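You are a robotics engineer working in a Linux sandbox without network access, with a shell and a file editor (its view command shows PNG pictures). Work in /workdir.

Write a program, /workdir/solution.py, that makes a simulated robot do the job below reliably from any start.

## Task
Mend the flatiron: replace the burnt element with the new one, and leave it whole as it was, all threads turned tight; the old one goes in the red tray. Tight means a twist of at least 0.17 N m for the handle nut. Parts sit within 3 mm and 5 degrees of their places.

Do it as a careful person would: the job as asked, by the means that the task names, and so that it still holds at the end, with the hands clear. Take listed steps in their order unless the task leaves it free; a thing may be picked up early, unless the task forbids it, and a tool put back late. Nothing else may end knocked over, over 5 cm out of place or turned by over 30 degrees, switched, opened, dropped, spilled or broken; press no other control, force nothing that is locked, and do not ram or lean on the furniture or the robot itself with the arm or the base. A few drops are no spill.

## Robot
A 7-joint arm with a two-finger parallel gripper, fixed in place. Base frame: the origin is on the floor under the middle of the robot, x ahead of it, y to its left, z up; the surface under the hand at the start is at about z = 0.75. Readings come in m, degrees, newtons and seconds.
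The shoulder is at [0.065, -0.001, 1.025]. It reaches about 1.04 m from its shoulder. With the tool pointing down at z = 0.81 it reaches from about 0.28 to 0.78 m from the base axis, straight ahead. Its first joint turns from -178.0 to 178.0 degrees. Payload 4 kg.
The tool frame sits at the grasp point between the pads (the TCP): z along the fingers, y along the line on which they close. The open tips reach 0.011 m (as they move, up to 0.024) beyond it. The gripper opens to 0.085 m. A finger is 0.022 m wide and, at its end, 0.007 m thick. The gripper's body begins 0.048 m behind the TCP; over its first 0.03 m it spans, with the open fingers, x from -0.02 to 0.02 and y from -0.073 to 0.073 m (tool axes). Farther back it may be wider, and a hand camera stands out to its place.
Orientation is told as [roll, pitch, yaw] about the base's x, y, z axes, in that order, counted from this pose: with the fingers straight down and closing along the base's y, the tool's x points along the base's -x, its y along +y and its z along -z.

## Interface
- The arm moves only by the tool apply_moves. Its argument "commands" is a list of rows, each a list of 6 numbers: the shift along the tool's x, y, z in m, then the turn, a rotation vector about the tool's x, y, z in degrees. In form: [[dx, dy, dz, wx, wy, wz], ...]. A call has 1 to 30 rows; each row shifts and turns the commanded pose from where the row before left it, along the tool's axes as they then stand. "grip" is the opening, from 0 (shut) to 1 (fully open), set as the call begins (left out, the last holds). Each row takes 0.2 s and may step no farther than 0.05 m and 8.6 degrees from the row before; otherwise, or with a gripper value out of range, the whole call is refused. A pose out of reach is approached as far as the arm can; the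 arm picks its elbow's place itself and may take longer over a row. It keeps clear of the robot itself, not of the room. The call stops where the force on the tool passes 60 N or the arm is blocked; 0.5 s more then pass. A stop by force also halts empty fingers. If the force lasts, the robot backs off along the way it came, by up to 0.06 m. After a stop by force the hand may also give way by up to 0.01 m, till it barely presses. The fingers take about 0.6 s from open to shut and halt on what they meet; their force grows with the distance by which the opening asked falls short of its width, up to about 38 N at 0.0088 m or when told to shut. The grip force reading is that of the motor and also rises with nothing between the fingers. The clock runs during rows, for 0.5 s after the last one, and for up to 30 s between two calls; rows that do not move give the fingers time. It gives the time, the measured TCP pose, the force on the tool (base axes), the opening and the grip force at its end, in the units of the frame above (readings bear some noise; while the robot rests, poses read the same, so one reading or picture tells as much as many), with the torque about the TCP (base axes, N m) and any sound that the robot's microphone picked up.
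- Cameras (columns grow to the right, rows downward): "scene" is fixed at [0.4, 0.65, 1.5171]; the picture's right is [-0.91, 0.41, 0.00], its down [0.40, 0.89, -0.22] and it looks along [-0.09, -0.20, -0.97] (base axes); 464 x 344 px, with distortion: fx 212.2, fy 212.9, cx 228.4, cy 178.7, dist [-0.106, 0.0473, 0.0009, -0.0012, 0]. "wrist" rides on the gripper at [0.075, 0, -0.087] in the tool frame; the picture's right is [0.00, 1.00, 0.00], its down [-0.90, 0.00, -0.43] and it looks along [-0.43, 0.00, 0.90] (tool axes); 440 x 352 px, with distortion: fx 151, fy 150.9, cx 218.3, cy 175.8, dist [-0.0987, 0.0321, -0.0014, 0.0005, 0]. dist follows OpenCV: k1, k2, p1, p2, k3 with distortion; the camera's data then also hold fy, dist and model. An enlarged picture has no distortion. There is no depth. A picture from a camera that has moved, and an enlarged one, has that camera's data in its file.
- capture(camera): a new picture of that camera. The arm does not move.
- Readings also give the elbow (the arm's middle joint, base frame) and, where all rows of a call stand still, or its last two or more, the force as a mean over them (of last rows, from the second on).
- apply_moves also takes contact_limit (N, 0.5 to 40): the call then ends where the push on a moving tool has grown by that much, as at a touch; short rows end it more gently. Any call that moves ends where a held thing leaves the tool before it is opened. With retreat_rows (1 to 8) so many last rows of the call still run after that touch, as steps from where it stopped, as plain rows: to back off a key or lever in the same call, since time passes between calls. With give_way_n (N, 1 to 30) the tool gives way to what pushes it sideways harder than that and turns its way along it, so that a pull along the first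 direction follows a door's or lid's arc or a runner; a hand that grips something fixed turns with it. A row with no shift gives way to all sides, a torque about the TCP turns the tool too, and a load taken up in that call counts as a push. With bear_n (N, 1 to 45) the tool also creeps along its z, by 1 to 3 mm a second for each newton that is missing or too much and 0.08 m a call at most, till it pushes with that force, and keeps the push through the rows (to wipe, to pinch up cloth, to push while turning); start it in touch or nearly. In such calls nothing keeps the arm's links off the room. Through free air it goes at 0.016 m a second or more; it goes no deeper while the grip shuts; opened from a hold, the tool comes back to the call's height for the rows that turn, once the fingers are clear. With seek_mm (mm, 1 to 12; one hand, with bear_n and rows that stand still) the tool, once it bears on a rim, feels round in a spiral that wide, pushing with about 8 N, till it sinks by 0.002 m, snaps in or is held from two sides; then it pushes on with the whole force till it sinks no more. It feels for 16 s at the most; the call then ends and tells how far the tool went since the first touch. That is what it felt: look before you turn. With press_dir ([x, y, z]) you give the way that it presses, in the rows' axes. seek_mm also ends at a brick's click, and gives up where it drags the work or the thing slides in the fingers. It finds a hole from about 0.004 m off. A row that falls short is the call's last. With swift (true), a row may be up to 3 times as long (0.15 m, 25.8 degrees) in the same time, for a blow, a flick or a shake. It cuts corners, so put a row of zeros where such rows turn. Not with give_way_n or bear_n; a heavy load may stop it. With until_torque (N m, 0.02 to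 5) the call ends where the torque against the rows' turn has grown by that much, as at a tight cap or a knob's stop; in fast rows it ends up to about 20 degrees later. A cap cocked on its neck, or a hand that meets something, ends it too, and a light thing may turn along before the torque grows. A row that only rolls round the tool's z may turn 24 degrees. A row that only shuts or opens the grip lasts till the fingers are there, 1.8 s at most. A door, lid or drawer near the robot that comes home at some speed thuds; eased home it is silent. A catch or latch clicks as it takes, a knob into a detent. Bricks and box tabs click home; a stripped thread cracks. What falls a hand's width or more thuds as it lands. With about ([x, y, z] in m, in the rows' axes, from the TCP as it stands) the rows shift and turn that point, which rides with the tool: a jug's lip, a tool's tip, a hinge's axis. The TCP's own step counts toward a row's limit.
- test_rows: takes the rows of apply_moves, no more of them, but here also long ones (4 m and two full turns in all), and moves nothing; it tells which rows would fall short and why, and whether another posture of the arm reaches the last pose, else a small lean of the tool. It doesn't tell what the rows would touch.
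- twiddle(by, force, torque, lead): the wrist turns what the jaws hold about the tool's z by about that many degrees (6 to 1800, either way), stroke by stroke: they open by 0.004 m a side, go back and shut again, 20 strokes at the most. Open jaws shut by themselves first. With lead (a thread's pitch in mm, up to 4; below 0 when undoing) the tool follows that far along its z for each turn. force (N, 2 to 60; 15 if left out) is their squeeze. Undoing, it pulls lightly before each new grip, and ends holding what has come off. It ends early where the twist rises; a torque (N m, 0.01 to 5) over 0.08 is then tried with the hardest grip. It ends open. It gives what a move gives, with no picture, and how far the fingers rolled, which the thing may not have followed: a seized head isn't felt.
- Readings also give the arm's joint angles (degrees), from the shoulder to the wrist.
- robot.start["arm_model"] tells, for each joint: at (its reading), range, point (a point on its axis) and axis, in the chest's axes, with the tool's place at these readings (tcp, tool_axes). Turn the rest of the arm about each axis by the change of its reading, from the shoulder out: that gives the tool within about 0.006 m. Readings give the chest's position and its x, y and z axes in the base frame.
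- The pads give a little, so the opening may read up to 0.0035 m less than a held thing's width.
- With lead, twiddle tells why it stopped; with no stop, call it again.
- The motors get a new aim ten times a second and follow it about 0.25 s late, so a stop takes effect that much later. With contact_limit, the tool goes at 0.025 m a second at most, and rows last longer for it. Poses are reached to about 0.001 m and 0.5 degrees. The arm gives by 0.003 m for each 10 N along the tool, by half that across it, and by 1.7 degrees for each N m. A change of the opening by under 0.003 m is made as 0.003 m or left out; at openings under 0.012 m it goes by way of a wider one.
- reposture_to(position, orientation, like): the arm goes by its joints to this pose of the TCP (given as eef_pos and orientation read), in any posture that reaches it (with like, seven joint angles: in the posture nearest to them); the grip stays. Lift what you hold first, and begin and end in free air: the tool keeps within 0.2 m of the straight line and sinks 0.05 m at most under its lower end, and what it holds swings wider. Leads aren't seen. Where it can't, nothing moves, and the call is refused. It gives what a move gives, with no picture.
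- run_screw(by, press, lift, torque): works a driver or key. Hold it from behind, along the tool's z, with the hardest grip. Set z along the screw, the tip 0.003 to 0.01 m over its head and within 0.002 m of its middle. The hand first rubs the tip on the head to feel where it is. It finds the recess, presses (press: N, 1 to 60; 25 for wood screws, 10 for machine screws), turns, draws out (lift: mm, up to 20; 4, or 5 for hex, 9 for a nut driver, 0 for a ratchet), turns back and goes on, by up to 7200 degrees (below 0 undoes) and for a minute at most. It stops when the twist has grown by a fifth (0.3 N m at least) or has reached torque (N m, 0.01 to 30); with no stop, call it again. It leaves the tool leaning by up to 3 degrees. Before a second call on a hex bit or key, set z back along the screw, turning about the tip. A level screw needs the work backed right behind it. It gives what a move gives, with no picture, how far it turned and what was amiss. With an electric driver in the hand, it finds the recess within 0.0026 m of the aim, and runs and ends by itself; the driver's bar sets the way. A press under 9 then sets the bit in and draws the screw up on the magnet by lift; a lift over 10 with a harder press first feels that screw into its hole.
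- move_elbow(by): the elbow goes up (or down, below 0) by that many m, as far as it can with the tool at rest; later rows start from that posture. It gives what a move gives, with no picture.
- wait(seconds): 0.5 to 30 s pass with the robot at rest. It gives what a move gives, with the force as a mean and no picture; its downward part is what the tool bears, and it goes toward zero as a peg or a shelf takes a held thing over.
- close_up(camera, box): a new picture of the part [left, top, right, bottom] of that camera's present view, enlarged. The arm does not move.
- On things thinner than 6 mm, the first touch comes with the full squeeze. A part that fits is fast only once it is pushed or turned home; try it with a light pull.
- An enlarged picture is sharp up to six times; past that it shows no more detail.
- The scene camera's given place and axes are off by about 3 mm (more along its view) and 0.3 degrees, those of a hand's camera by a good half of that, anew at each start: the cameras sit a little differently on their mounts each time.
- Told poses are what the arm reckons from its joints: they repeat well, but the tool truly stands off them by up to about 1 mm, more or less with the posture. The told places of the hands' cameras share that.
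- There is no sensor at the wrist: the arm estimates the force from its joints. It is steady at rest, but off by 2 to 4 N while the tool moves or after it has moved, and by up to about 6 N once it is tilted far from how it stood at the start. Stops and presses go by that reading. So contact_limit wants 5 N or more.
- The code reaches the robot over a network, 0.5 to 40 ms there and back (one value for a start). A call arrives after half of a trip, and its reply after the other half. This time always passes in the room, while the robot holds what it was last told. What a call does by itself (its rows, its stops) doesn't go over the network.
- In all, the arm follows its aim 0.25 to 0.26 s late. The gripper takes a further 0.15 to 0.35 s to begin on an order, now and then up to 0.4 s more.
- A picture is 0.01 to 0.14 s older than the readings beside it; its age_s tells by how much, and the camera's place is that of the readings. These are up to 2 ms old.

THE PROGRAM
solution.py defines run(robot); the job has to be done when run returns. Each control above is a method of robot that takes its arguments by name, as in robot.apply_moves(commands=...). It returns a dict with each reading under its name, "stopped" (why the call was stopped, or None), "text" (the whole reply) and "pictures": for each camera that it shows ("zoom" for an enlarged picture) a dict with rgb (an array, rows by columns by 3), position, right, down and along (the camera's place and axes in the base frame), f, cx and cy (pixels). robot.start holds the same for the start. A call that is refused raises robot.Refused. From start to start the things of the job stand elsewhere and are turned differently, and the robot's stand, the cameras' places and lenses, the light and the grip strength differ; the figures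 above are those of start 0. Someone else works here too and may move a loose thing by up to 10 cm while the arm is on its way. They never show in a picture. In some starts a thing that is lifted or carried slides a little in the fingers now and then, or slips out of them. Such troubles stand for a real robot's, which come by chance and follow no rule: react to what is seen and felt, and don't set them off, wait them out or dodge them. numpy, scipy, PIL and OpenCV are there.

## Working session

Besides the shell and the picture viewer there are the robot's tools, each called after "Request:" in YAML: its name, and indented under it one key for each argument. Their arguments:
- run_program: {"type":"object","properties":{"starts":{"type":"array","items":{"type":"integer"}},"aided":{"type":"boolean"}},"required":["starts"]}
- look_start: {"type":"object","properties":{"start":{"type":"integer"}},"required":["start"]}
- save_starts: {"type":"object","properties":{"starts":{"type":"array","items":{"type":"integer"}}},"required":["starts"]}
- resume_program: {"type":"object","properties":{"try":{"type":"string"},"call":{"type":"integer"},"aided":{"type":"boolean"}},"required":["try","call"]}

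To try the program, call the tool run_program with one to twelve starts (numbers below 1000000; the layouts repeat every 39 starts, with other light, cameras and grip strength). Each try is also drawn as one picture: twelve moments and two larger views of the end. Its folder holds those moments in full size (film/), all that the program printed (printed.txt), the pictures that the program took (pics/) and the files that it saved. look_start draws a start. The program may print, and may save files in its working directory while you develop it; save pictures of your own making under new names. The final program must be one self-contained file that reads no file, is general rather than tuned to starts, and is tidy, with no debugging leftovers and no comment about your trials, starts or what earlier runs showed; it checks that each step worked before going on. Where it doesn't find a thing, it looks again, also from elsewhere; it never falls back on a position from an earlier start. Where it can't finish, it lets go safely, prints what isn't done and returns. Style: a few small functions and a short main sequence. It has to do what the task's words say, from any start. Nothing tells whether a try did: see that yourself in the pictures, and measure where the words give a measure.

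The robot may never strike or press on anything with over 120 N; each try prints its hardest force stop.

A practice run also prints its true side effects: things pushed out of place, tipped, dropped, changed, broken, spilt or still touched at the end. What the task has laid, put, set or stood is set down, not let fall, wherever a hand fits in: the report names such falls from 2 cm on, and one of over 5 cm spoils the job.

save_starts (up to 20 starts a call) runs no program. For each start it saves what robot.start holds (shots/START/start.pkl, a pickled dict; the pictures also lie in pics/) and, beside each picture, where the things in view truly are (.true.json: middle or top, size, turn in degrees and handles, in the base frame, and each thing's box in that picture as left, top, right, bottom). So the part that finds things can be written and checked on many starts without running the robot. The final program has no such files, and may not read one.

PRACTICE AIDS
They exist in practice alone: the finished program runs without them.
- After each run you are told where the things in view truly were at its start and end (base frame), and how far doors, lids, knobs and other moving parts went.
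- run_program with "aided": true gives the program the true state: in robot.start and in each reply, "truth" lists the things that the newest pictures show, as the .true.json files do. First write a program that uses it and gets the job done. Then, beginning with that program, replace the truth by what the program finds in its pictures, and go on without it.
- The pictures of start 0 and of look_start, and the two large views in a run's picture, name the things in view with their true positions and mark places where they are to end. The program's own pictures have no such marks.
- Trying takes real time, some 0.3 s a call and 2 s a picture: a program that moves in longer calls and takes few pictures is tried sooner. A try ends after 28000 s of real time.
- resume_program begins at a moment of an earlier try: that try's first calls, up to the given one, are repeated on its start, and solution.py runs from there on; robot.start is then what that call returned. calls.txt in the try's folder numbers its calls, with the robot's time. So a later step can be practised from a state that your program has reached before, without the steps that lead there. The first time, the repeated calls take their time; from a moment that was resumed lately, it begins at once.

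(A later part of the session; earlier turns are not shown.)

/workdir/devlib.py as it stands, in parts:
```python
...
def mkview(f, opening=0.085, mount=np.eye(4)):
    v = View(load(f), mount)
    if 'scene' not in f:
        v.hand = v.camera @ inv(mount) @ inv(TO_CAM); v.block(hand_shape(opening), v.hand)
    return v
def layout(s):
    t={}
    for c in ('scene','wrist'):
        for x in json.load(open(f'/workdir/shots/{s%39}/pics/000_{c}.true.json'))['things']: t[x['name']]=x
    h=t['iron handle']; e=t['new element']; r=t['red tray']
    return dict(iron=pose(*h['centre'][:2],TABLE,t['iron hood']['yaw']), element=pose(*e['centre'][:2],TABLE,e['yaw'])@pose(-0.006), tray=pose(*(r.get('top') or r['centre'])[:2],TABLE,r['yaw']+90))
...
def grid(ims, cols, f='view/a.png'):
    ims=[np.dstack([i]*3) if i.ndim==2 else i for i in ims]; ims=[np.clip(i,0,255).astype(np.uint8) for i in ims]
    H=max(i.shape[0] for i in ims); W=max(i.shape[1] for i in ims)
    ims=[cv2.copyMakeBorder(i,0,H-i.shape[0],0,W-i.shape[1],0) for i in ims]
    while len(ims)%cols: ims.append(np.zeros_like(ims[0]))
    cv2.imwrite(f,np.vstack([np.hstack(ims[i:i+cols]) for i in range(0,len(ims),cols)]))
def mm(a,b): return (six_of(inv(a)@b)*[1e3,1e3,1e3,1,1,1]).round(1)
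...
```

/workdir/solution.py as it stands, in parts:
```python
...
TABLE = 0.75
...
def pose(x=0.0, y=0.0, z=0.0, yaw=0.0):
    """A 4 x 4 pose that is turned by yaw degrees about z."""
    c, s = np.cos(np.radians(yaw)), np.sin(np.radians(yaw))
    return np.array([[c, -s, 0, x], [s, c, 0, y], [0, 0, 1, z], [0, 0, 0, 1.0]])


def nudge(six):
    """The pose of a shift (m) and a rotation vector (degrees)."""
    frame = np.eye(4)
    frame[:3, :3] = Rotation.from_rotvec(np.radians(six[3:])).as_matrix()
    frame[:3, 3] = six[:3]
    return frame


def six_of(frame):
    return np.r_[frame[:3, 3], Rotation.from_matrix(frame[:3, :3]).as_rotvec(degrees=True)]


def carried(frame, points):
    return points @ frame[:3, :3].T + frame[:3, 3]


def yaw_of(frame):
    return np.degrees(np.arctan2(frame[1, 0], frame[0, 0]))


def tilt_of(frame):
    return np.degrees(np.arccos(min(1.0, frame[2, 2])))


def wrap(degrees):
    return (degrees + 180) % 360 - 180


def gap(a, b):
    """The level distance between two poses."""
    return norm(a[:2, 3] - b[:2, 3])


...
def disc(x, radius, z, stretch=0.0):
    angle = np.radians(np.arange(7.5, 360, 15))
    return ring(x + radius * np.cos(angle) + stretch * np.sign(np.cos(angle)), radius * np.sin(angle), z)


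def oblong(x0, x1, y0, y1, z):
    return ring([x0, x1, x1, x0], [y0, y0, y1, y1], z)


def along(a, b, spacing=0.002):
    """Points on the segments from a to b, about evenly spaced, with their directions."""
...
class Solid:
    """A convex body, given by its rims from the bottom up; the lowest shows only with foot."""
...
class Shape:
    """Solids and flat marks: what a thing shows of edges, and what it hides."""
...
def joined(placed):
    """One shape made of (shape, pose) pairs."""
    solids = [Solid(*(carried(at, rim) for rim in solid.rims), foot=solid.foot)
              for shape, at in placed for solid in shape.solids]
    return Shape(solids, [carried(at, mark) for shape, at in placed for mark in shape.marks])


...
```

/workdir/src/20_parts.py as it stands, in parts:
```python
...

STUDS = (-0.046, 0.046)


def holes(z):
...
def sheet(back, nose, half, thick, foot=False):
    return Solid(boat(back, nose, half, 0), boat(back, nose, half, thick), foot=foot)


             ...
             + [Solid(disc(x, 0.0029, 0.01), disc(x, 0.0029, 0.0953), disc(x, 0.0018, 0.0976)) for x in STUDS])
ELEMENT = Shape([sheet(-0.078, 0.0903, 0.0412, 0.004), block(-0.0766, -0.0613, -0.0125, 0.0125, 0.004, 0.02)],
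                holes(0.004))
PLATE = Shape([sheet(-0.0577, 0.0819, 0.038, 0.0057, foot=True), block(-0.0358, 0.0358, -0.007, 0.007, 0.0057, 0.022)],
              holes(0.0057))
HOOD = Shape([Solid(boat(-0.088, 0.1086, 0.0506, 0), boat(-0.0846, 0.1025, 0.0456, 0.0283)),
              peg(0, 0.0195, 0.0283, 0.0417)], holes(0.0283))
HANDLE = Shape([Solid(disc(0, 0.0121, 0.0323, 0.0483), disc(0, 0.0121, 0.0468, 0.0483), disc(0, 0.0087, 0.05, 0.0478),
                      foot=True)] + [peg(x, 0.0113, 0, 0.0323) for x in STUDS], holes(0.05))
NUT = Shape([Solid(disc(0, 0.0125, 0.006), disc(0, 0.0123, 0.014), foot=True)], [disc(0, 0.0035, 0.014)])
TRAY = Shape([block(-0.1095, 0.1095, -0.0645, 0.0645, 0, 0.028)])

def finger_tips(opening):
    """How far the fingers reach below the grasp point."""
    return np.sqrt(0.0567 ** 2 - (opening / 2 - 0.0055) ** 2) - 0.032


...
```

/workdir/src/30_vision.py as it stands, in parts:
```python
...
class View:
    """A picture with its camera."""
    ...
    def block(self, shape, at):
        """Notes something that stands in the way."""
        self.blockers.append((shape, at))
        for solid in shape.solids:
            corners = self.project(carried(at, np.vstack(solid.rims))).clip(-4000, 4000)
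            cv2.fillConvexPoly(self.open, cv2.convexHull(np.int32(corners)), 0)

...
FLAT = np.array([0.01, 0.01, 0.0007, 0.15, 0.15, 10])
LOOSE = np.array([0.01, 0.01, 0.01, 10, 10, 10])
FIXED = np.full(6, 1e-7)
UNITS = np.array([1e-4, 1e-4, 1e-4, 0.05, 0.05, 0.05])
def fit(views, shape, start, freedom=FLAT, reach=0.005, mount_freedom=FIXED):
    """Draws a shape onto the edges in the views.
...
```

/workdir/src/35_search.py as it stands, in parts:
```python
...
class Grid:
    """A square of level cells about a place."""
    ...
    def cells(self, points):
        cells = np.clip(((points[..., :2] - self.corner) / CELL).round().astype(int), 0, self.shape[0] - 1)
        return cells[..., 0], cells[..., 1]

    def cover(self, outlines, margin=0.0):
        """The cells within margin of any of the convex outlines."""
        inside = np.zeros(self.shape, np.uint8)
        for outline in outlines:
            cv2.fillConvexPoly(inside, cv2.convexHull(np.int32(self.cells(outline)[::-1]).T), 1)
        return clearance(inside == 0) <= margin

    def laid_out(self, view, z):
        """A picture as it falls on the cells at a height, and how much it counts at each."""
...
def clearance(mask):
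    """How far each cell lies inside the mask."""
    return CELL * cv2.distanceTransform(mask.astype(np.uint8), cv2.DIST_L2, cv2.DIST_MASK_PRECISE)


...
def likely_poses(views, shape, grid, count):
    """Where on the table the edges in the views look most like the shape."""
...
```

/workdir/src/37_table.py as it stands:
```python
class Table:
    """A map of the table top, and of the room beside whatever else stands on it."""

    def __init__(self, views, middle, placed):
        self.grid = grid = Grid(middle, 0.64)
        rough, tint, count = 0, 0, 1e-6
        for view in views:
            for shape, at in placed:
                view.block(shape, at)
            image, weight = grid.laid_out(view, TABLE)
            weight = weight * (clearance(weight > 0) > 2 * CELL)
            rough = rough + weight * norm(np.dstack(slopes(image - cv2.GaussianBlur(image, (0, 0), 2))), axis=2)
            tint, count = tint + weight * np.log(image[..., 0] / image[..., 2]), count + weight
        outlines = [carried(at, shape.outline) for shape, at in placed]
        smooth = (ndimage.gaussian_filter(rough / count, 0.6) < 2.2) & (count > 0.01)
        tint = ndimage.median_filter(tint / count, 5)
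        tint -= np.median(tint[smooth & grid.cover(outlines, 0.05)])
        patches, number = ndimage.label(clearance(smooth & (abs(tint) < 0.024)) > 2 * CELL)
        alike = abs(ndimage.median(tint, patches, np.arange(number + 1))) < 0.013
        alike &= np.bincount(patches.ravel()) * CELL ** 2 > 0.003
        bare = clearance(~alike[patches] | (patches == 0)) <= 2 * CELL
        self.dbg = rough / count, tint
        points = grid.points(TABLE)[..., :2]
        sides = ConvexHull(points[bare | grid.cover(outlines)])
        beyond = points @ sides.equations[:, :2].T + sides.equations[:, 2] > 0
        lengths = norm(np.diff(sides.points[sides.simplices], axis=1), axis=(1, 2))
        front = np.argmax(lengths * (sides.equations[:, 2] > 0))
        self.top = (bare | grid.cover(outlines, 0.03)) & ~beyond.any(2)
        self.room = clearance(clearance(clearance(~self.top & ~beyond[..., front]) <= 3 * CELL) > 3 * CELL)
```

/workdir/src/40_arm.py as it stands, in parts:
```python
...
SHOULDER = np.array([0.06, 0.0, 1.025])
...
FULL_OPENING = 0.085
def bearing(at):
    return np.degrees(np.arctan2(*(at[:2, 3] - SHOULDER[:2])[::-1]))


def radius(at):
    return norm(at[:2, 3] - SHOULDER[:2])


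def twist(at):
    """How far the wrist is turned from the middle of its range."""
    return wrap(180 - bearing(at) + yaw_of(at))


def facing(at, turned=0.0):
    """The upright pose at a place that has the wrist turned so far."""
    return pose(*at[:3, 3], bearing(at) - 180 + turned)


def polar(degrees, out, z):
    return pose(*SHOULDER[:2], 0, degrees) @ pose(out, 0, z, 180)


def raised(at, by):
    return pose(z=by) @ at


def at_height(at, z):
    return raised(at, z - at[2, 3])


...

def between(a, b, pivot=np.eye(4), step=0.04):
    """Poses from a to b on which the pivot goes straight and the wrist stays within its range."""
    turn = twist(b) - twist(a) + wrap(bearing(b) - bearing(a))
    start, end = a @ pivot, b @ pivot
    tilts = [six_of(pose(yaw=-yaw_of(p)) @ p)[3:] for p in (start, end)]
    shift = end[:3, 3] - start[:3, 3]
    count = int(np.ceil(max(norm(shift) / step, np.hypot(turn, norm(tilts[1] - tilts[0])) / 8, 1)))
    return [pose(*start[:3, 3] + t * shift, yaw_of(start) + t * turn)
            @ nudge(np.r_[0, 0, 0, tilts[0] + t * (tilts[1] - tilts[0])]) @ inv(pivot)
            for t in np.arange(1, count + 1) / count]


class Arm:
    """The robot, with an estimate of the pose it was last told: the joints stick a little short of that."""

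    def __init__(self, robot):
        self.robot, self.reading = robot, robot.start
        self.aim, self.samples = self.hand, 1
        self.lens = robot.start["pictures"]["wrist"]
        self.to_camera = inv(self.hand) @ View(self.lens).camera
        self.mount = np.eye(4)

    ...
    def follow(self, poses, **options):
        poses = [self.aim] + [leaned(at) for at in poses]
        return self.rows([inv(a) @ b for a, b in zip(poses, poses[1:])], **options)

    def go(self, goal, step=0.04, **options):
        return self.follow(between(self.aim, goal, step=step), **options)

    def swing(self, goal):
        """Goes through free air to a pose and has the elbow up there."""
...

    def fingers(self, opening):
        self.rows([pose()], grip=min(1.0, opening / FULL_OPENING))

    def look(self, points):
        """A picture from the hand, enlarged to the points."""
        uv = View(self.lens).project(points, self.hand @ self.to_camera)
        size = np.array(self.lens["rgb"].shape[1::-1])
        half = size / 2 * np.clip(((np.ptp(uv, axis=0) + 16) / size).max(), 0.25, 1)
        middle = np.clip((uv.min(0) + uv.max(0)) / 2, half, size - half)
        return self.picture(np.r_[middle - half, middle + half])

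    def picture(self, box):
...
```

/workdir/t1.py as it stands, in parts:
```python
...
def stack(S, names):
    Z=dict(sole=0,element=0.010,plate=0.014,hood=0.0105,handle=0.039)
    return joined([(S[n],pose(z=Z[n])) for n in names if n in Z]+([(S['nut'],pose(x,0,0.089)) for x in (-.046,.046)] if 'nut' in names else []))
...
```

View /workdir/view/a.png

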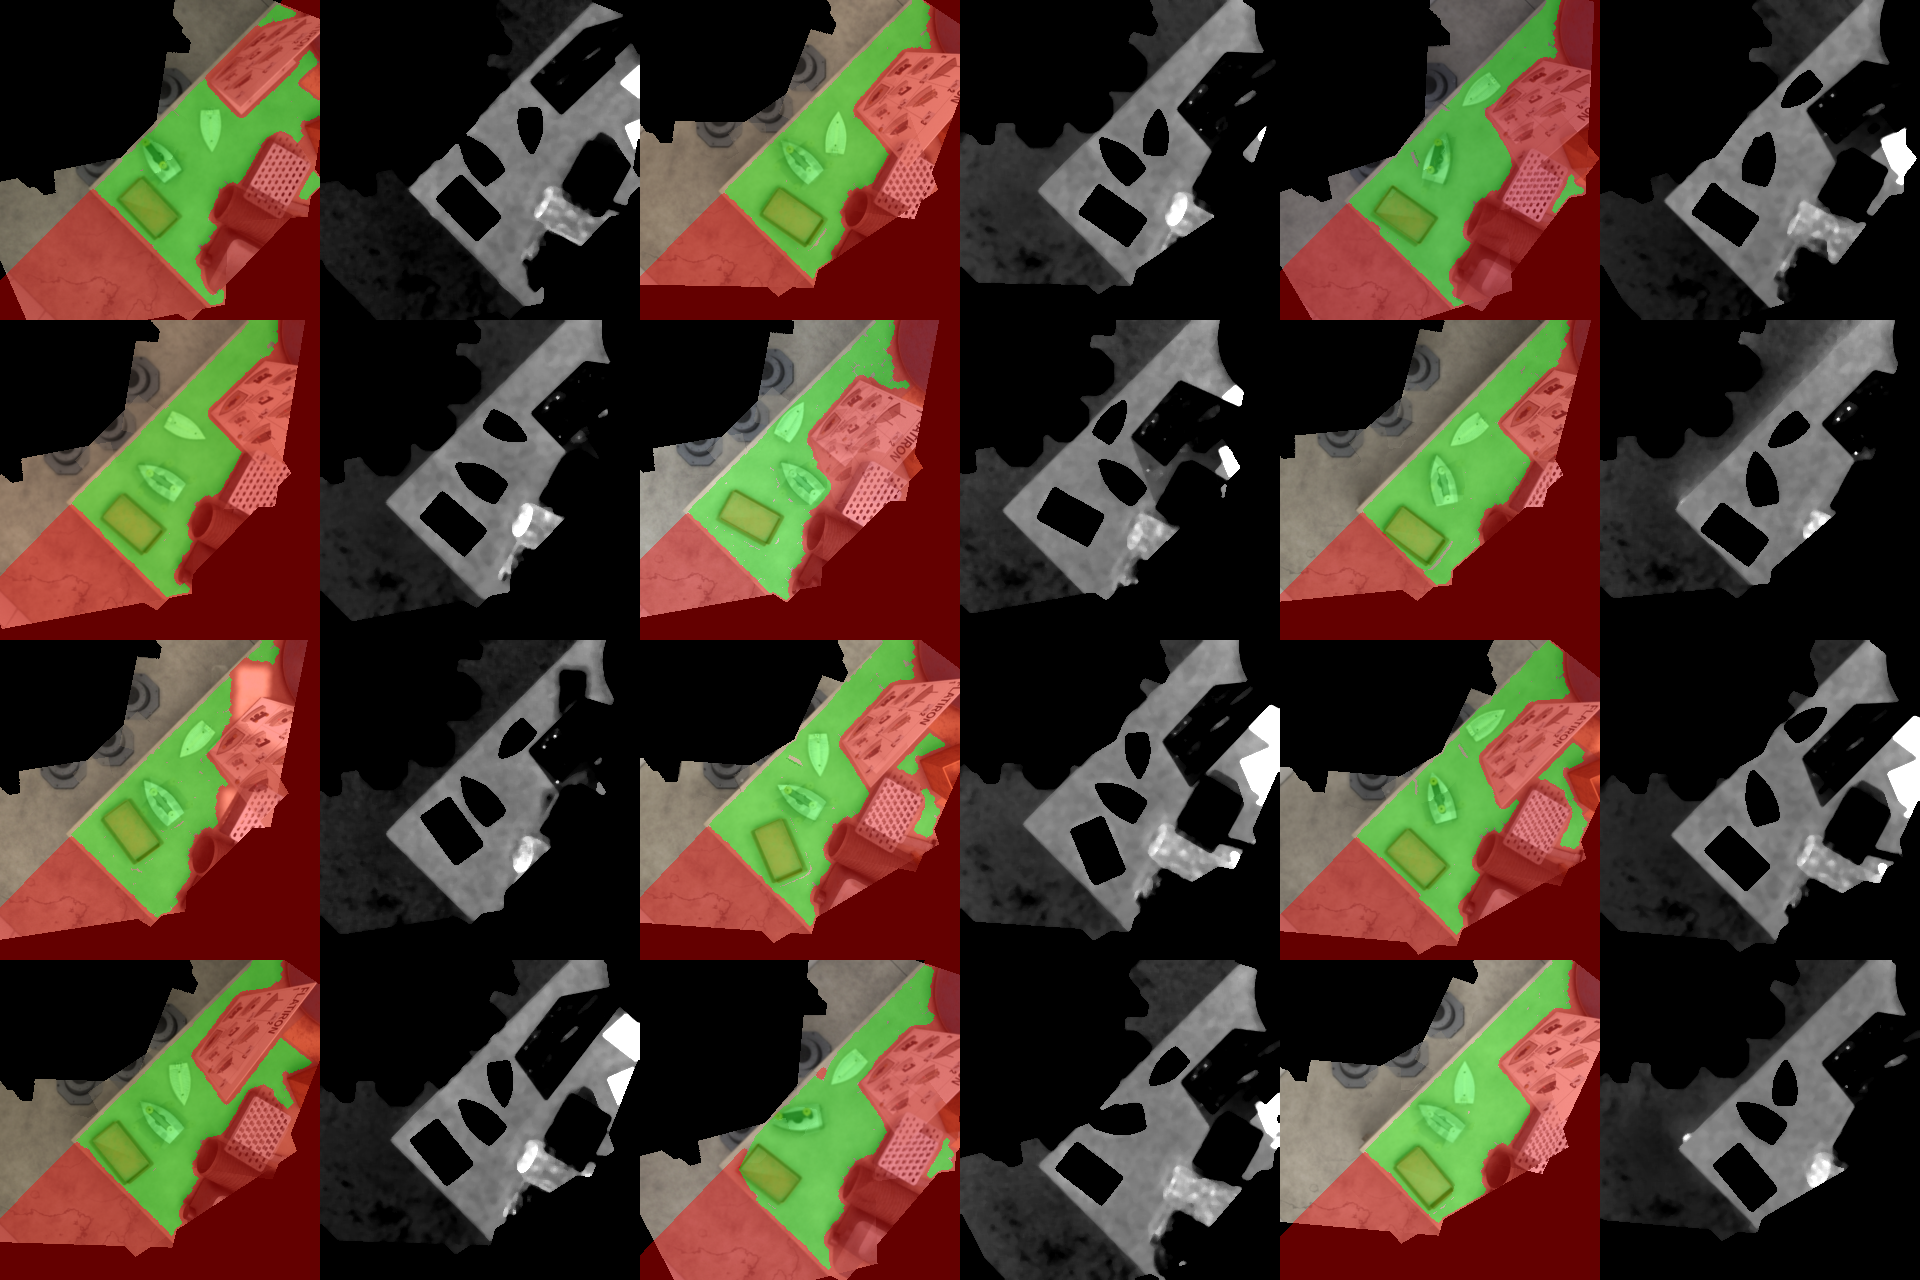

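```bash
cd /workdir && python3 - <<'E'
s=open('src/20_parts.py').read()
a=s.index('SOLE = '); b=s.index('ELEMENT = ')
s=s[:a]+'''PINS = Shape([Solid(disc(x, 0.0029, 0.01), disc(x, 0.0029, 0.0953), disc(x, 0.0018, STUD_TOP)) for x in STUDS])
SOLE = Shape([sheet(-0.088, 0.1118, 0.0515, 0.01)] + PINS.solids)
'''+s[b:]
s=s.replace("STUDS = (-0.046, 0.046)\n","STUDS = (-0.046, 0.046)\nSTUD_TOP = 0.0976\n")
s=s.replace('''

def finger_tips''','''

class Thing:
    """A thing of the job: its seat on the iron, the hand's pose on it, its width there and its like turns."""

    def __init__(self, name, shape, seat=None, grip=None, width=None, turns=(0,)):
        self.name, self.shape, self.seat, self.grip, self.width, self.turns = name, shape, seat, grip, width, turns
        self.middle = pose((shape.outline[:, 0].min() + shape.outline[:, 0].max()) / 2)


iron = Thing("iron", SOLE, None, pose(z=0.0975), 0.024)
tray = Thing("red tray", TRAY, turns=(0, 180))
burnt, fresh = (Thing(name, ELEMENT, pose(z=0.01), pose(-0.073, 0, 0.031, 180), 0.0255)
                for name in ("burnt element", "new element"))
plate = Thing("pressure plate", PLATE, pose(z=0.014), pose(z=0.033), 0.014)
hood = Thing("hood", HOOD, pose(z=0.0105), pose(z=0.054), 0.04)
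handle = Thing("handle", HANDLE, pose(z=0.039), pose(z=0.0585), 0.024, (0, 180))
nuts = [Thing(name, NUT, pose(x, 0, 0.089), pose(z=0.027), 0.0245, range(0, 360, 15))
        for name, x in zip(("rear nut", "front nut"), STUDS)]


def finger_tips''')
open('src/20_parts.py','w').write(s)

s=open('src/37_table.py').read()
s=s.replace("        self.dbg = rough / count, tint\n","")
s=s.replace('''        self.room = clearance(clearance(clearance(~self.top & ~beyond[..., front]) <= 3 * CELL) > 3 * CELL)
''','''        self.open = clearance(clearance(~self.top & ~beyond[..., front]) <= 3 * CELL) > 3 * CELL
        self.room = clearance(self.open) - clearance(~self.open)

    def crowding(self, hands, load):
        """How far the hand and the outline of its load come too near to other things, summed over the poses."""
        points = np.vstack([HAND_DISCS * [1, 1, 0], load])
        needed = np.r_[HAND_DISCS[:, 2], np.zeros(len(load))] + 0.02
        room = self.room[self.grid.cells(np.array([carried(hand, points) for hand in hands]))]
        return (needed - room).max(1).clip(0).sum()

    def best_place(self, thing, outline, taken, tall, cost):
        """The cheapest pose for a thing on the bare top, with room for the hand; None if there is none."""
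        space = clearance(self.top & ~self.grid.cover(taken))
        room = np.minimum(self.room, clearance(~self.grid.cover(tall)))
        spots = self.grid.points(TABLE)[::2, ::2][space[::2, ::2] > 0.015]
        best, lowest = None, np.inf
        for yaw in range(0, 360, 10):
            hand = pose(yaw=yaw) @ thing.grip
            beside = space[self.grid.cells(spots[:, None] + carried(pose(yaw=yaw), outline))].min(1)
            above = room[self.grid.cells(spots[:, None] + carried(hand, HAND_DISCS * [1, 1, 0]))] - HAND_DISCS[:, 2]
            out = spots + hand[:3, 3] - SHOULDER
            reach = norm(out[:, :2], axis=1)
            turned = wrap(180 - np.degrees(np.arctan2(out[:, 1], out[:, 0])) + yaw_of(hand))
            price = (cost(spots, yaw) + 10 * (0.025 - beside).clip(0) + 10 * (0.03 - above.min(1)).clip(0)
                     + 0.0005 * abs(turned) + 10 * (reach - 0.66).clip(0))
            price[(beside < CELL) | (reach > 0.72) | (reach < 0.33) | (abs(turned) > 160)] = np.inf
            if price.min() < lowest:
                best, lowest = pose(*spots[price.argmin()], yaw), price.min()
        return best
''')
s=s.replace('class Table:','''HAND_DISCS = np.array([[0, 0, 0.06], [-0.075, 0, 0.035]])
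KNUCKLES = along(oblong(-0.015, 0.015, -0.04, 0.04, 0), oblong(-0.015, 0.015, -0.04, 0.04, 0)[[1, 2, 3, 0]], 0.015)[:, :3]


class Table:''')
open('src/37_table.py','w').write(s)

s=open('src/40_arm.py').read()
a=s.index('def between'); b=s.index('class Arm')
s=s[:a]+'''def between(a, b, step=0.04, pivot=np.eye(4), via=None):
    """Poses from a to b that keep the wrist within its range.

    The pivot goes straight; with via it goes by that place and does its turning there.
    """
    first, last = (np.r_[(at @ pivot)[:3, 3], twist(at) + wrap(twist(at @ pivot) - twist(at)),
                         six_of(pose(yaw=-yaw_of(at)) @ at)[3:]] for at in (a, b))
    stations = [first, last] if via is None else [first, np.r_[via, first[2:]], np.r_[via, last[2:]], last]
    poses = []
    for start, end in zip(stations, stations[1:]):
        turn = abs(end[3] - start[3] + wrap(bearing(pose(*end[:3])) - bearing(pose(*start[:3]))))
        count = int(np.ceil(max(norm(end[:3] - start[:3]) / step, np.hypot(turn, norm(end[4:] - start[4:])) / 7.8, 1)))
        poses += [facing(pose(*s[:3]), s[3]) @ nudge(np.r_[0, 0, 0, s[4:]]) @ inv(pivot)
                  for s in np.linspace(start, end, count + 1)[1:]]
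    return poses


'''+s[b:]
s=s.replace("between(self.aim, goal, step=step)","between(self.aim, goal, step)")
s=s.replace('''    def fingers(self, opening):
        self.rows([pose()], grip=min(1.0, opening / FULL_OPENING))
''','''    def fingers(self, opening):
        self.rows([pose()], grip=min(1.0, opening / FULL_OPENING))

    def roll(self, degrees, **options):
        return self.rows([pose(yaw=degrees / 2)] * 2, **options)

    def twist_felt(self):
        """The mean torque about the upright at rest."""
        self.reading = self.robot.wait(seconds=0.8)
        return self.reading["wrist_torque"][2]
''')
open('src/40_arm.py','w').write(s)
E
cat > src/50_bench.py <<'E'
# ---------------------------------------------------------------- knowing where things are

OVER_IRON = TABLE + 0.118
LOOK_HEIGHT = TABLE + 0.16
SURVEY_HEIGHT = TABLE + 0.4
SEEN = 0.55


class Mishap(Exception):
    """A step went otherwise than it was meant to."""


class Bench:
    """Which parts are on the iron, where the other things lie, and what the hand holds."""

    def __init__(self, robot):
        self.arm = Arm(robot)
        self.stack = [burnt, plate, hood, handle] + nuts
        self.places, self.table = {}, None
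        self.held, self.hold = None, None

    def shape_of(self, thing):
        if thing is not iron:
            return thing.shape
        return joined([(SOLE, pose())] + [(part.shape, part.seat) for part in self.stack])

    def place_of(self, thing):
        return self.places[iron] @ thing.seat if thing in self.stack else self.places[thing]

    def outlines(self, things):
        return [carried(self.places[thing], thing.shape.outline) for thing in things]

    def with_load(self, view):
        if self.held:
            view.block(self.shape_of(self.held), view.hand @ self.hold)
        return view

    def carry_height(self):
        if self.held is None:
            return LOOK_HEIGHT
        return (TABLE + 0.008 if self.held is iron else OVER_IRON) + self.held.grip[2, 3]

    def route(self, goal):
        """A level way to a pose that keeps hand and load off whatever else stands on the table."""
        start = at_height(self.arm.aim, max(self.arm.aim[2, 3], goal[2, 3]))
        end = at_height(goal, start[2, 3])
        load = carried(self.hold, self.held.shape.outline) if self.held else np.zeros((0, 3))
        pivot = pose(*load.mean(0)[:2]) if self.held else pose()
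        ways = [between(start, end, pivot=pivot)]
        if self.table and start[2, 3] < SURVEY_HEIGHT - 0.05 and self.table.crowding(ways[0], load) > 0.03:
            spots = self.table.grid.points(0)[::12, ::12, :2][self.table.top[::12, ::12]]
            detour = norm(spots - start[:2, 3], axis=1) + norm(spots - end[:2, 3], axis=1) - gap(start, end)
            near = (detour < 0.25) & (abs(norm(spots - SHOULDER[:2], axis=1) - 0.51) < 0.12)
            ways += [between(start, end, pivot=pivot, via=spot) for spot in spots[near]]
            ways.sort(key=lambda way: self.table.crowding(way, load) + 0.005 * len(way))
        return between(self.arm.aim, start) + ways[0] + between(end, goal), self.table and self.table.crowding(ways[0], load)

    def travel(self, goal, **options):
        """Goes to above a pose, at a height that clears the iron."""
        if not self.arm.follow(self.route(at_height(goal, self.carry_height()))[0], **options):
            raise Mishap("the arm was held up on its way")

    def overview(self, degrees, out):
        goal = polar(degrees, out, SURVEY_HEIGHT) @ nudge(np.r_[0, 0, 0, 0, 10, 0])
        self.arm.go(at_height(self.arm.aim, SURVEY_HEIGHT))
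        self.arm.go(goal) if self.held else self.arm.swing(goal)
        rows, columns = self.arm.lens["rgb"].shape[:2]
        return self.with_load(self.arm.picture([columns * 0.16, 0, columns * 0.84, rows * 0.68]))

    def search(self, thing, views, grid):
        """The best fit of a thing in the views that isn't where another one lies; None if there is none."""
        shape = self.shape_of(thing)
        fits = [fit(views, shape, at, reach=0.008)[:2] for at in likely_poses(views, shape, grid, 6)]
        others = [at for other, at in self.places.items() if other not in (thing, tray)]
        fits = [(at, score) for at, score in fits if score > SEEN and all(gap(at, other) > 0.03 for other in others)]
        return max(fits, key=lambda found: found[1])[0] if fits else None

    def survey(self, wanted, near):
        """Looks the table over from above, ever farther to both sides, till all wanted things are found."""
        out, views = np.clip(radius(near) - 0.1, 0.36, 0.55), []
        for offsets in ((-32, 0, 32), (-16, 16), (-64, 64)):
            bearings = sorted(bearing(near) + np.array(offsets), reverse=bool(bearing(self.arm.aim) > bearing(near)))
            views += [self.overview(degrees, out) for degrees in bearings]
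            found = {thing: self.search(thing, views, Grid(near, 0.64)) for thing in wanted}
            missing = [thing.name for thing, at in found.items() if at is None]
            if not missing:
                self.places.update({thing: pose(*at[:2, 3], TABLE, yaw_of(at)) for thing, at in found.items()})
                return views
        raise Mishap("can't find the " + " or the ".join(missing))

    def glance(self, thing, freedom=FLAT):
        """Looks for a thing from where the hand is; tells whether it lies about where it was."""
        shape, at = self.shape_of(thing), self.places[thing]
        view = self.with_load(self.arm.look(carried(at, shape.corners)))
        seen, score, _ = fit([view], shape, at, freedom)
        if score < SEEN:
            return None
        if thing is iron and not set(nuts) <= set(self.stack):
            for part in self.stack:
                view.block(part.shape, seen @ part.seat)
            seen = fit([view], PINS, seen, SNUG, reach=0.0015)[0]
        self.places[thing] = pose(*seen[:3, 3], yaw_of(at if thing in nuts else seen))
        return view

    def locate(self, thing, stand):
        """Finds a thing exactly, from the hand pose that stand gives for its place."""
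        for _ in range(3):
            self.travel(stand(self.places[thing]))
            view = self.glance(thing)
            if view:
                return view
            self.survey([thing], self.places[thing])
        raise Mishap(f"can't make out the {thing.name}")

    def check_hold(self):
        """Sees how the thing sits in the fingers."""
        thing = self.held
        if abs(self.arm.opening - thing.width) > 0.004:
            raise Mishap(f"the {thing.name} isn't in the fingers")
        view = self.arm.look(carried(self.arm.hand @ self.hold, thing.shape.corners))
        seen, score, _ = fit([view], self.shape_of(thing), view.hand @ self.hold, PINCHED)
        if score < SEEN:
            raise Mishap(f"can't make out the {thing.name} in the fingers")
        self.hold = inv(view.hand) @ seen


E
cat > src/60_steps.py <<'E'
# ---------------------------------------------------------------- steps

STROKE = 200
PITCH = 0.001
TIGHT = 0.17


def overhead(thing, turned=0):
    """For a thing's place, the hand pose that has the camera over it."""
    return lambda at: at @ thing.middle @ pose(yaw=turned) @ pose(0.04)


def get_bearings(bench):
    """Finds the things, maps the table and calibrates the hand's camera on the iron."""
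    arm = bench.arm
    first = [View(picture) for picture in arm.robot.start["pictures"].values()]
    near = bench.search(iron, first[:1], Grid(polar(bearing(arm.hand), 0.4, TABLE), 0.8))
    views = bench.survey([iron, fresh, tray], polar(bearing(arm.hand), 0.6, TABLE) if near is None else near)
    bench.table = Table(views, bench.places[iron], [(bench.shape_of(thing), at) for thing, at in bench.places.items()])
    for _ in range(3):
        views = [bench.locate(iron, overhead(iron, turned)) for turned in (-75, 0, 75)]
        _, score, mount = fit(views, bench.shape_of(iron), bench.places[iron], mount_freedom=MOUNTED)
        if score > SEEN + 0.1:
            arm.mount = mount
            return
    raise Mishap("the pictures of the iron don't agree")


def lower(arm, goal, clear=0.012):
    """Feels its way down to a pose; tells how far over it the hand was stopped."""
    arm.go(raised(goal, clear))
    arm.go(raised(goal, -0.005), step=0.002, contact_limit=6)
    return arm.hand[2, 3] - goal[2, 3]


def unscrew(bench, nut):
    """Turns a nut back, stroke by stroke, till a light pull takes it off its stud."""
    arm, at = bench.arm, bench.arm.aim
    for stroke in range(24):
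        arm.fingers(0)
        if abs(arm.opening - nut.width) > 0.003:
            raise Mishap(f"the fingers missed the {nut.name}")
        arm.roll(STROKE)
        at = raised(at, PITCH * STROKE / 360)
        if stroke >= 7:
            if arm.go(raised(facing(at, STROKE / 2), 0.012), step=0.002, contact_limit=6):
                return
            arm.go(facing(at, STROKE / 2))
        arm.fingers(nut.width + 0.012)
        arm.roll(-STROKE)
        at = nut_in_jaws(arm, nut, at)
    raise Mishap(f"the {nut.name} doesn't come off")


def nut_in_jaws(arm, nut, at):
    """Centres the open jaws on the nut between them."""
    expected = at @ inv(nut.grip)
    view = arm.look(carried(expected, nut.shape.corners))
    seen, score, _ = fit([view], nut.shape, expected, ON_STUD, reach=0.003)
    if score < 0.4:
        raise Mishap(f"the {nut.name} isn't between the jaws")
    at = pose(*seen[:3, 3], yaw_of(arm.aim)) @ nut.grip
    if norm(at[:3, 3] - arm.aim[:3, 3]) > 0.0005:
        arm.go(at)
    return at


def screw_on(bench, nut):
    """Turns a held nut down its stud till it takes more than the twist that counts as tight."""
    arm, at = bench.arm, bench.arm.aim
    for stroke in range(24):
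        turned = twist(arm.aim)
        arm.roll(-STROKE / 2 - turned, until_torque=0.5)
        loaded = arm.twist_felt()
        arm.fingers(nut.width + 0.012)
        bench.held = None
        felt = loaded - arm.twist_felt()
        at = raised(at, -PITCH * (turned - twist(arm.aim)) / 360)
        if felt > TIGHT + 0.03 and at[2, 3] < (bench.places[iron] @ nut.seat @ nut.grip)[2, 3] + 0.0012:
            return
        arm.roll(STROKE / 2 - twist(arm.aim))
        at = nut_in_jaws(arm, nut, at)
        arm.fingers(0)
    raise Mishap(f"the {nut.name} doesn't get tight")


def pick_up(bench, thing):
    arm, mounted = bench.arm, thing in bench.stack
    bench.locate(iron if mounted else thing, overhead(iron if mounted else thing, yaw_of(thing.grip)))
    goal = bench.place_of(thing) @ thing.grip
    if mounted and thing in nuts:
        goal = facing(goal, -STROKE / 2)
    bench.travel(goal, grip=(thing.width + 0.016) / FULL_OPENING)
    arm.go(raised(goal, 0.025))
    if not arm.go(goal, step=0.005, contact_limit=8):
        raise Mishap(f"the fingers met something by the {thing.name}")
    if mounted and thing in nuts:
        unscrew(bench, thing)
    else:
        arm.fingers(0)
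    if abs(arm.opening - thing.width) > 0.004:
        raise Mishap(f"the fingers missed the {thing.name}")
    bench.held, bench.hold = thing, inv(thing.grip)
    if mounted:
        bench.stack.remove(thing)
        free = max(arm.aim[2, 3], TABLE + STUD_TOP + 0.005 + thing.grip[2, 3])
        if not arm.go(at_height(arm.aim, free), step=0.005, contact_limit=12):
            raise Mishap(f"the {thing.name} didn't come off the studs")
    else:
        del bench.places[thing]
    if not arm.go(at_height(arm.aim, bench.carry_height()), step=0.02):
        raise Mishap(f"the {thing.name} didn't come up")
    bench.check_hold()


def let_go(bench):
    arm, thing = bench.arm, bench.held
    at = arm.hand @ bench.hold
    arm.fingers(thing.width + 0.014)
    bench.held = None
    arm.go(at_height(arm.aim, LOOK_HEIGHT), step=0.03)
    return at


def set_down(bench, place):
    """Sets the held thing down level at a place, lets go and sees that it lies there."""
    thing = bench.held
    bench.travel(place @ inv(bench.hold))
    bench.check_hold()
    goal = place @ inv(bench.hold)
    bench.travel(goal)
    over = lower(bench.arm, goal, min(0.012, bench.carry_height() - goal[2, 3]))
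    if abs(over) > 0.004 and not bench.arm.reading["stopped"]:
        raise Mishap(f"the {thing.name} didn't come to rest where it should")
    let_go(bench)
    bench.places[thing] = place
    bench.locate(thing, overhead(thing, yaw_of(thing.grip)))


def parking_places(bench, things):
    """A place on the bare top for each of the things, the larger ones choosing first."""
    taken, tall, places = bench.outlines(bench.places), bench.outlines([iron]), {}
    home = bench.places[iron][:3, 3]
    for thing in sorted(things, key=lambda thing: -len(thing.shape.outline)):
        outline = np.vstack([thing.shape.outline, carried(thing.grip, KNUCKLES)])
        places[thing] = bench.table.best_place(thing, outline, taken, tall, lambda spots, _: norm(spots - home, axis=1) / 2)
        if places[thing] is None:
            raise Mishap(f"no room to lay the {thing.name} down")
        taken.append(carried(places[thing], outline))
    return places


def park(bench):
    thing = bench.held
    set_down(bench, parking_places(bench, [thing] + [part for part in bench.stack if part is not burnt])[thing])


def aside(bench, goal):
    """The hand pose beside a goal from which the load doesn't hide what lies there."""
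    stands = [goal @ pose(0, side * 0.13) for side in (-1, 1)]
    load = carried(bench.hold, bench.held.shape.outline)
    return min(stands, key=lambda at: 10 * bench.table.crowding([at], load) + gap(at, bench.arm.aim)
               + 10 * max(0, radius(at) - 0.68) + abs(twist(at) - twist(goal)) / 300)


def lay_in_tray(bench):
    def place(at):
        return min((at @ pose(yaw=turn) @ pose(-0.012, 0, 0.004) for turn in tray.turns),
                   key=lambda inside: radius(inside @ burnt.grip))
    bench.locate(tray, lambda at: aside(bench, place(at) @ burnt.grip))
    set_down(bench, place(bench.places[tray]))


def put_on(bench):
    """Lowers the held part over the studs onto its seat."""
    arm, thing = bench.arm, bench.held

    def goal(at):
        seat = at @ thing.seat
        if thing in nuts:
            seat = raised(facing(seat, STROKE / 2), 0.0065)
        return seat @ inv(bench.hold)
    bench.locate(iron, lambda at: goal(at) @ pose(0.03) if thing in nuts else aside(bench, goal(at)))
    bench.travel(goal(bench.places[iron]))
    bench.check_hold()
    seat = goal(bench.places[iron])
    arm.go(at_height(seat, TABLE + STUD_TOP + 0.006 - bench.hold[2, 3]))
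    for limit in (6, 9):
        if arm.go(raised(seat, 0.004), step=0.003, contact_limit=limit):
            break
    else:
        raise Mishap(f"the {thing.name} doesn't go over the studs")
    over = lower(arm, seat, 0.004)
    if abs(over) > 0.003:
        raise Mishap(f"the {thing.name} doesn't sit on its seat")
    if thing in nuts:
        screw_on(bench, thing)
        arm.go(at_height(arm.aim, LOOK_HEIGHT))
    else:
        let_go(bench)
    bench.stack.append(thing)
    bench.locate(iron, overhead(iron, 0 if thing in nuts else yaw_of(thing.grip)))


def transfer(bench, thing, put):
    pick_up(bench, thing)
    put(bench)


def place_within_reach(bench):
    """Where the iron has to stand for the hand to work upright all over it; None if it stands so already."""
    at = bench.places[iron]
    farthest = max(radius(at @ part.seat @ part.grip) for part in bench.stack)
    if farthest < 0.695:
        return None
    taken = bench.outlines(thing for thing in bench.places if thing is not iron)

    def cost(spots, yaw):
        rear = norm((spots + (pose(yaw=yaw) @ burnt.grip)[:3, 3] - SHOULDER)[:, :2], axis=1)
        return 2 * norm(spots - at[:3, 3], axis=1) + abs(wrap(yaw - yaw_of(at))) / 100 + 100 * (rear - 0.685).clip(0)
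    return bench.table.best_place(iron, SOLE.outline, taken, [], cost)


E
cat > src/90_main.py <<'E'
def run(robot):
    bench = Bench(robot)
    get_bearings(bench)
    home, nearer = bench.places[iron], place_within_reach(bench)
    if nearer is not None:
        transfer(bench, iron, lambda bench: set_down(bench, nearer))
    for part in (*nuts, handle, hood, plate):
        transfer(bench, part, park)
    transfer(bench, burnt, lay_in_tray)
    for part in (fresh, plate, hood, handle, *nuts):
        transfer(bench, part, put_on)
    if nearer is not None:
        transfer(bench, iron, lambda bench: set_down(bench, home))
    bench.arm.go(at_height(bench.arm.aim, TABLE + 0.3))
E
python3 - <<'E'
s=open('/workdir/src/30_vision.py').read()
s=s.replace('''LOOSE = np.array([0.01, 0.01, 0.01, 10, 10, 10])
''','''SNUG = np.array([0.001, 0.001, 0.0002, 0.01, 0.01, 1])
PINCHED = np.array([0.005, 0.001, 0.005, 1, 8, 2])
ON_STUD = np.array([0.002, 0.002, 0.0003, 0.1, 0.1, 0.01])
MOUNTED = np.array([0.0015, 0.0015, 0.0015, 0.2, 0.2, 0.2])
''')
open('/workdir/src/30_vision.py','w').write(s)
E
cat > exp/debug.py <<'E'


# ==== diagnostics (practice only)
import time, functools, traceback, pickle
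np.set_printoptions(suppress=True, linewidth=200)
D = dict(arm=None, truth={}, t0=time.time())
def _mm(a, b): return ' '.join('%.1f' % x for x in six_of(inv(a) @ b) * [1e3, 1e3, 1e3, 1, 1, 1])
def _p(a): return 'None' if a is None else '(%.4f %.4f %.4f y%.1f t%.1f)' % (*a[:3, 3], yaw_of(a), tilt_of(a))
def _now(): return '%6.1f #%d' % (D['arm'].reading['clock'], D['n']) if D['arm'] else ''
class _Robot:
    def __init__(s, r): s._r = r; s.start = r.start; s.Refused = r.Refused; D['n'] = 0
    def __getattr__(s, name):
        f = getattr(s._r, name)
        def call(**kw):
            r = f(**kw); D['n'] += 1
            if r.get('truth'): D['truth'] = r['truth']
            if 'eef_pos' in r:
                o = {k: v for k, v in kw.items() if k not in ('commands', 'position', 'orientation', 'like')}
                line = '%s #%d %s n%d %s p%s o%s F%s M%s w%s q3 %s q7 %s %s %s' % (r['clock'], D['n'], name, len(kw.get('commands', [])), o, r['eef_pos'], r['orientation'], r['force'], r['wrist_torque'], r['opening'], r['joint angles'][2], r['joint angles'][6], r['stopped'] or '', r.get('sound', ''))
                D['log'].write(line + '\n')
                if r.get('sound') or (r['stopped'] and 'contact_limit' not in kw) or 'left' in str(r['stopped']): print('   !!', line)
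            else: D['log'].write('#%d %s %s\n' % (D['n'], name, kw))
            D['log'].flush()
            return r
        return call
def _wrap(owner, name, after=None, before=None):
    f = owner[name] if isinstance(owner, dict) else getattr(owner, name)
    @functools.wraps(f)
    def g(*a, **k):
        if before: before(*a, **k)
        r = f(*a, **k)
        if after: after(r, *a, **k)
        return r
    if isinstance(owner, dict): owner[name] = g
    else: setattr(owner, name, g)
G = globals()
def _fit(r, views, shape, start, freedom=FLAT, reach=0.005, **k):
    if reach >= 0.008: return
    kind = [n for n, v in G.items() if v is freedom and n.isupper()]
    print(_now(), '     fit', kind, 'score %.2f' % r[1], 'moved', _mm(start, r[0]), _p(r[0]), 'mount ' + _mm(np.eye(4), r[2]) if k else '')
    D['fits'].append((D['n'], kind, start, r[0], r[1], D['arm'].mount, D['arm'].opening, D['bench'].held and D['bench'].held.name, D['bench'].hold, [p.name for p in D['bench'].stack]))
_wrap(G, 'fit', _fit)
_wrap(Bench, '__init__', lambda r, s, robot: D.update(arm=s.arm, bench=s))
_wrap(Bench, 'search', lambda r, s, t, *a, **k: print(_now(), '  search', t.name, _p(r)))
_wrap(Bench, 'check_hold', lambda r, s: print(_now(), '  hold', s.held.name, _mm(inv(s.held.grip), s.hold), s.arm.opening))
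_wrap(Arm, 'twist_felt', lambda r, s: print(_now(), '     Mz', r, s.opening, 'z', s.reading['eef_pos'][2], 'F', s.reading['force']))
_wrap(G, 'lower', lambda r, *a: print(_now(), '  lowered: over %.1f' % (r * 1e3), D['arm'].reading['force'], bool(D['arm'].reading['stopped'])))
_wrap(Mishap, '__init__', lambda r, s, *a: print(_now(), 'MISHAP', a, [(t['name'], t.get('centre'), t.get('yaw'), t.get('tilt')) for t in D['truth']]))
for _n in ('pick_up', 'set_down', 'put_on', 'unscrew', 'screw_on'):
    _wrap(G, _n, before=lambda b, *a, n=_n, **k: print(_now(), n.upper(), *[x.name if isinstance(x, Thing) else _p(x) for x in a], b.held and b.held.name, 'real %.0f' % (time.time() - D['t0'])))
_run = run
def run(robot):
    import sys, io
    D['log'] = open('moves.txt', 'w'); D['fits'] = []
    out = sys.stdout; sys.stdout = f = open('log.txt', 'w', buffering=1)
    try: _run(_Robot(robot))
    except Exception: traceback.print_exc(file=f)
    finally:
        sys.stdout = out; f.close()
        b = D.get('bench')
        pickle.dump(dict(fits=D['fits'], table=b and b.table and vars(b.table) | {'grid': vars(b.table.grid)}), open('state.pkl', 'wb'))
        L = open('log.txt').read().splitlines()
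        for l in [l for l in L[:-3] if 'MISHAP' in l or '!!' in l][:6] + L[-3:]: print(l[:230])
E
cat > build.py <<'E'
import sys, glob
# build.py            -> final file;  build.py dbg -> with diagnostics;  build.py file -> experiment in place of main
files = sorted(glob.glob('/workdir/src/*.py'))
if sys.argv[1:] == ['dbg']: files.append('/workdir/exp/debug.py')
elif sys.argv[1:]: files = files[:-1] + sys.argv[1:]
open('/workdir/solution.py','w').write(''.join(open(f).read() for f in files).rstrip()+'\n')
E
cat > t7.py <<'E'
from devlib import *
ims=[]
class R: pass
for d in sorted(glob.glob('runs/017_start*')):
    s=int(d.split('start')[1]); vs=[mkview(f) for f in sorted(glob.glob(d+'/pics/*zoom.png'))]
    L=layout(s); t=time.time(); R.start=pickle.load(open(f'shots/{s%39}/start.pkl','rb')); b=Bench(R)
    g=Grid(L['iron'],0.64); ws=[g.laid_out(v,TABLE) for v in vs]; mos=(sum(a*w[...,None] for a,w in ws)/(sum(w for a,w in ws)[...,None]+1e-9)/16)**2
    b.places={iron:L['iron'],fresh:L['element'],tray:L['tray']}
    T=b.table=Table(vs,L['iron'],[(b.shape_of(k),v) for k,v in b.places.items()])
    n=place_within_reach(b)
    if n is not None: b.places[iron]=n
    P=parking_places(b,[*nuts,handle,hood,plate]); print(s,round(time.time()-t,1), None if n is None else mm(L['iron'],n))
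    im=mos[...,::-1].copy(); im[~T.open]=im[~T.open]*.6+[0,0,100]; im=cv2.resize(im,None,fx=2,fy=2)
    px=lambda p:np.int32((p[:,:2]-g.corner)/CELL*2+.5)[:,::-1]
    for th,at in list(P.items())+[(iron,b.places[iron])]:
        cv2.polylines(im,[px(carried(at,th.shape.outline))],True,(255,0,0),1)
        if th is not iron:
            for x,y,r in HAND_DISCS[1:]: cv2.line(im,*[tuple(map(int,q)) for q in px(carried(at@th.grip,np.array([[0,0,0],[x,y,0]])))],(0,160,0),1)
    ims.append(im[60:560,80:560])
grid(ims,4)
E
python3 t7.py
```

```text
39 1.2 None
40 0.9 None
41 1.0 None
44 1.1 None
47 1.0 [ 61.6 -19.1   0.    0.    0.   -7. ]
52 1.4 [ 42.5   7.3   0.    0.    0.  -12. ]
55 1.1 [22.5  2.4  0.   0.   0.   1. ]
59 0.9 None
60 1.0 None
63 1.0 None
71 1.1 None
75 1.0 None
```

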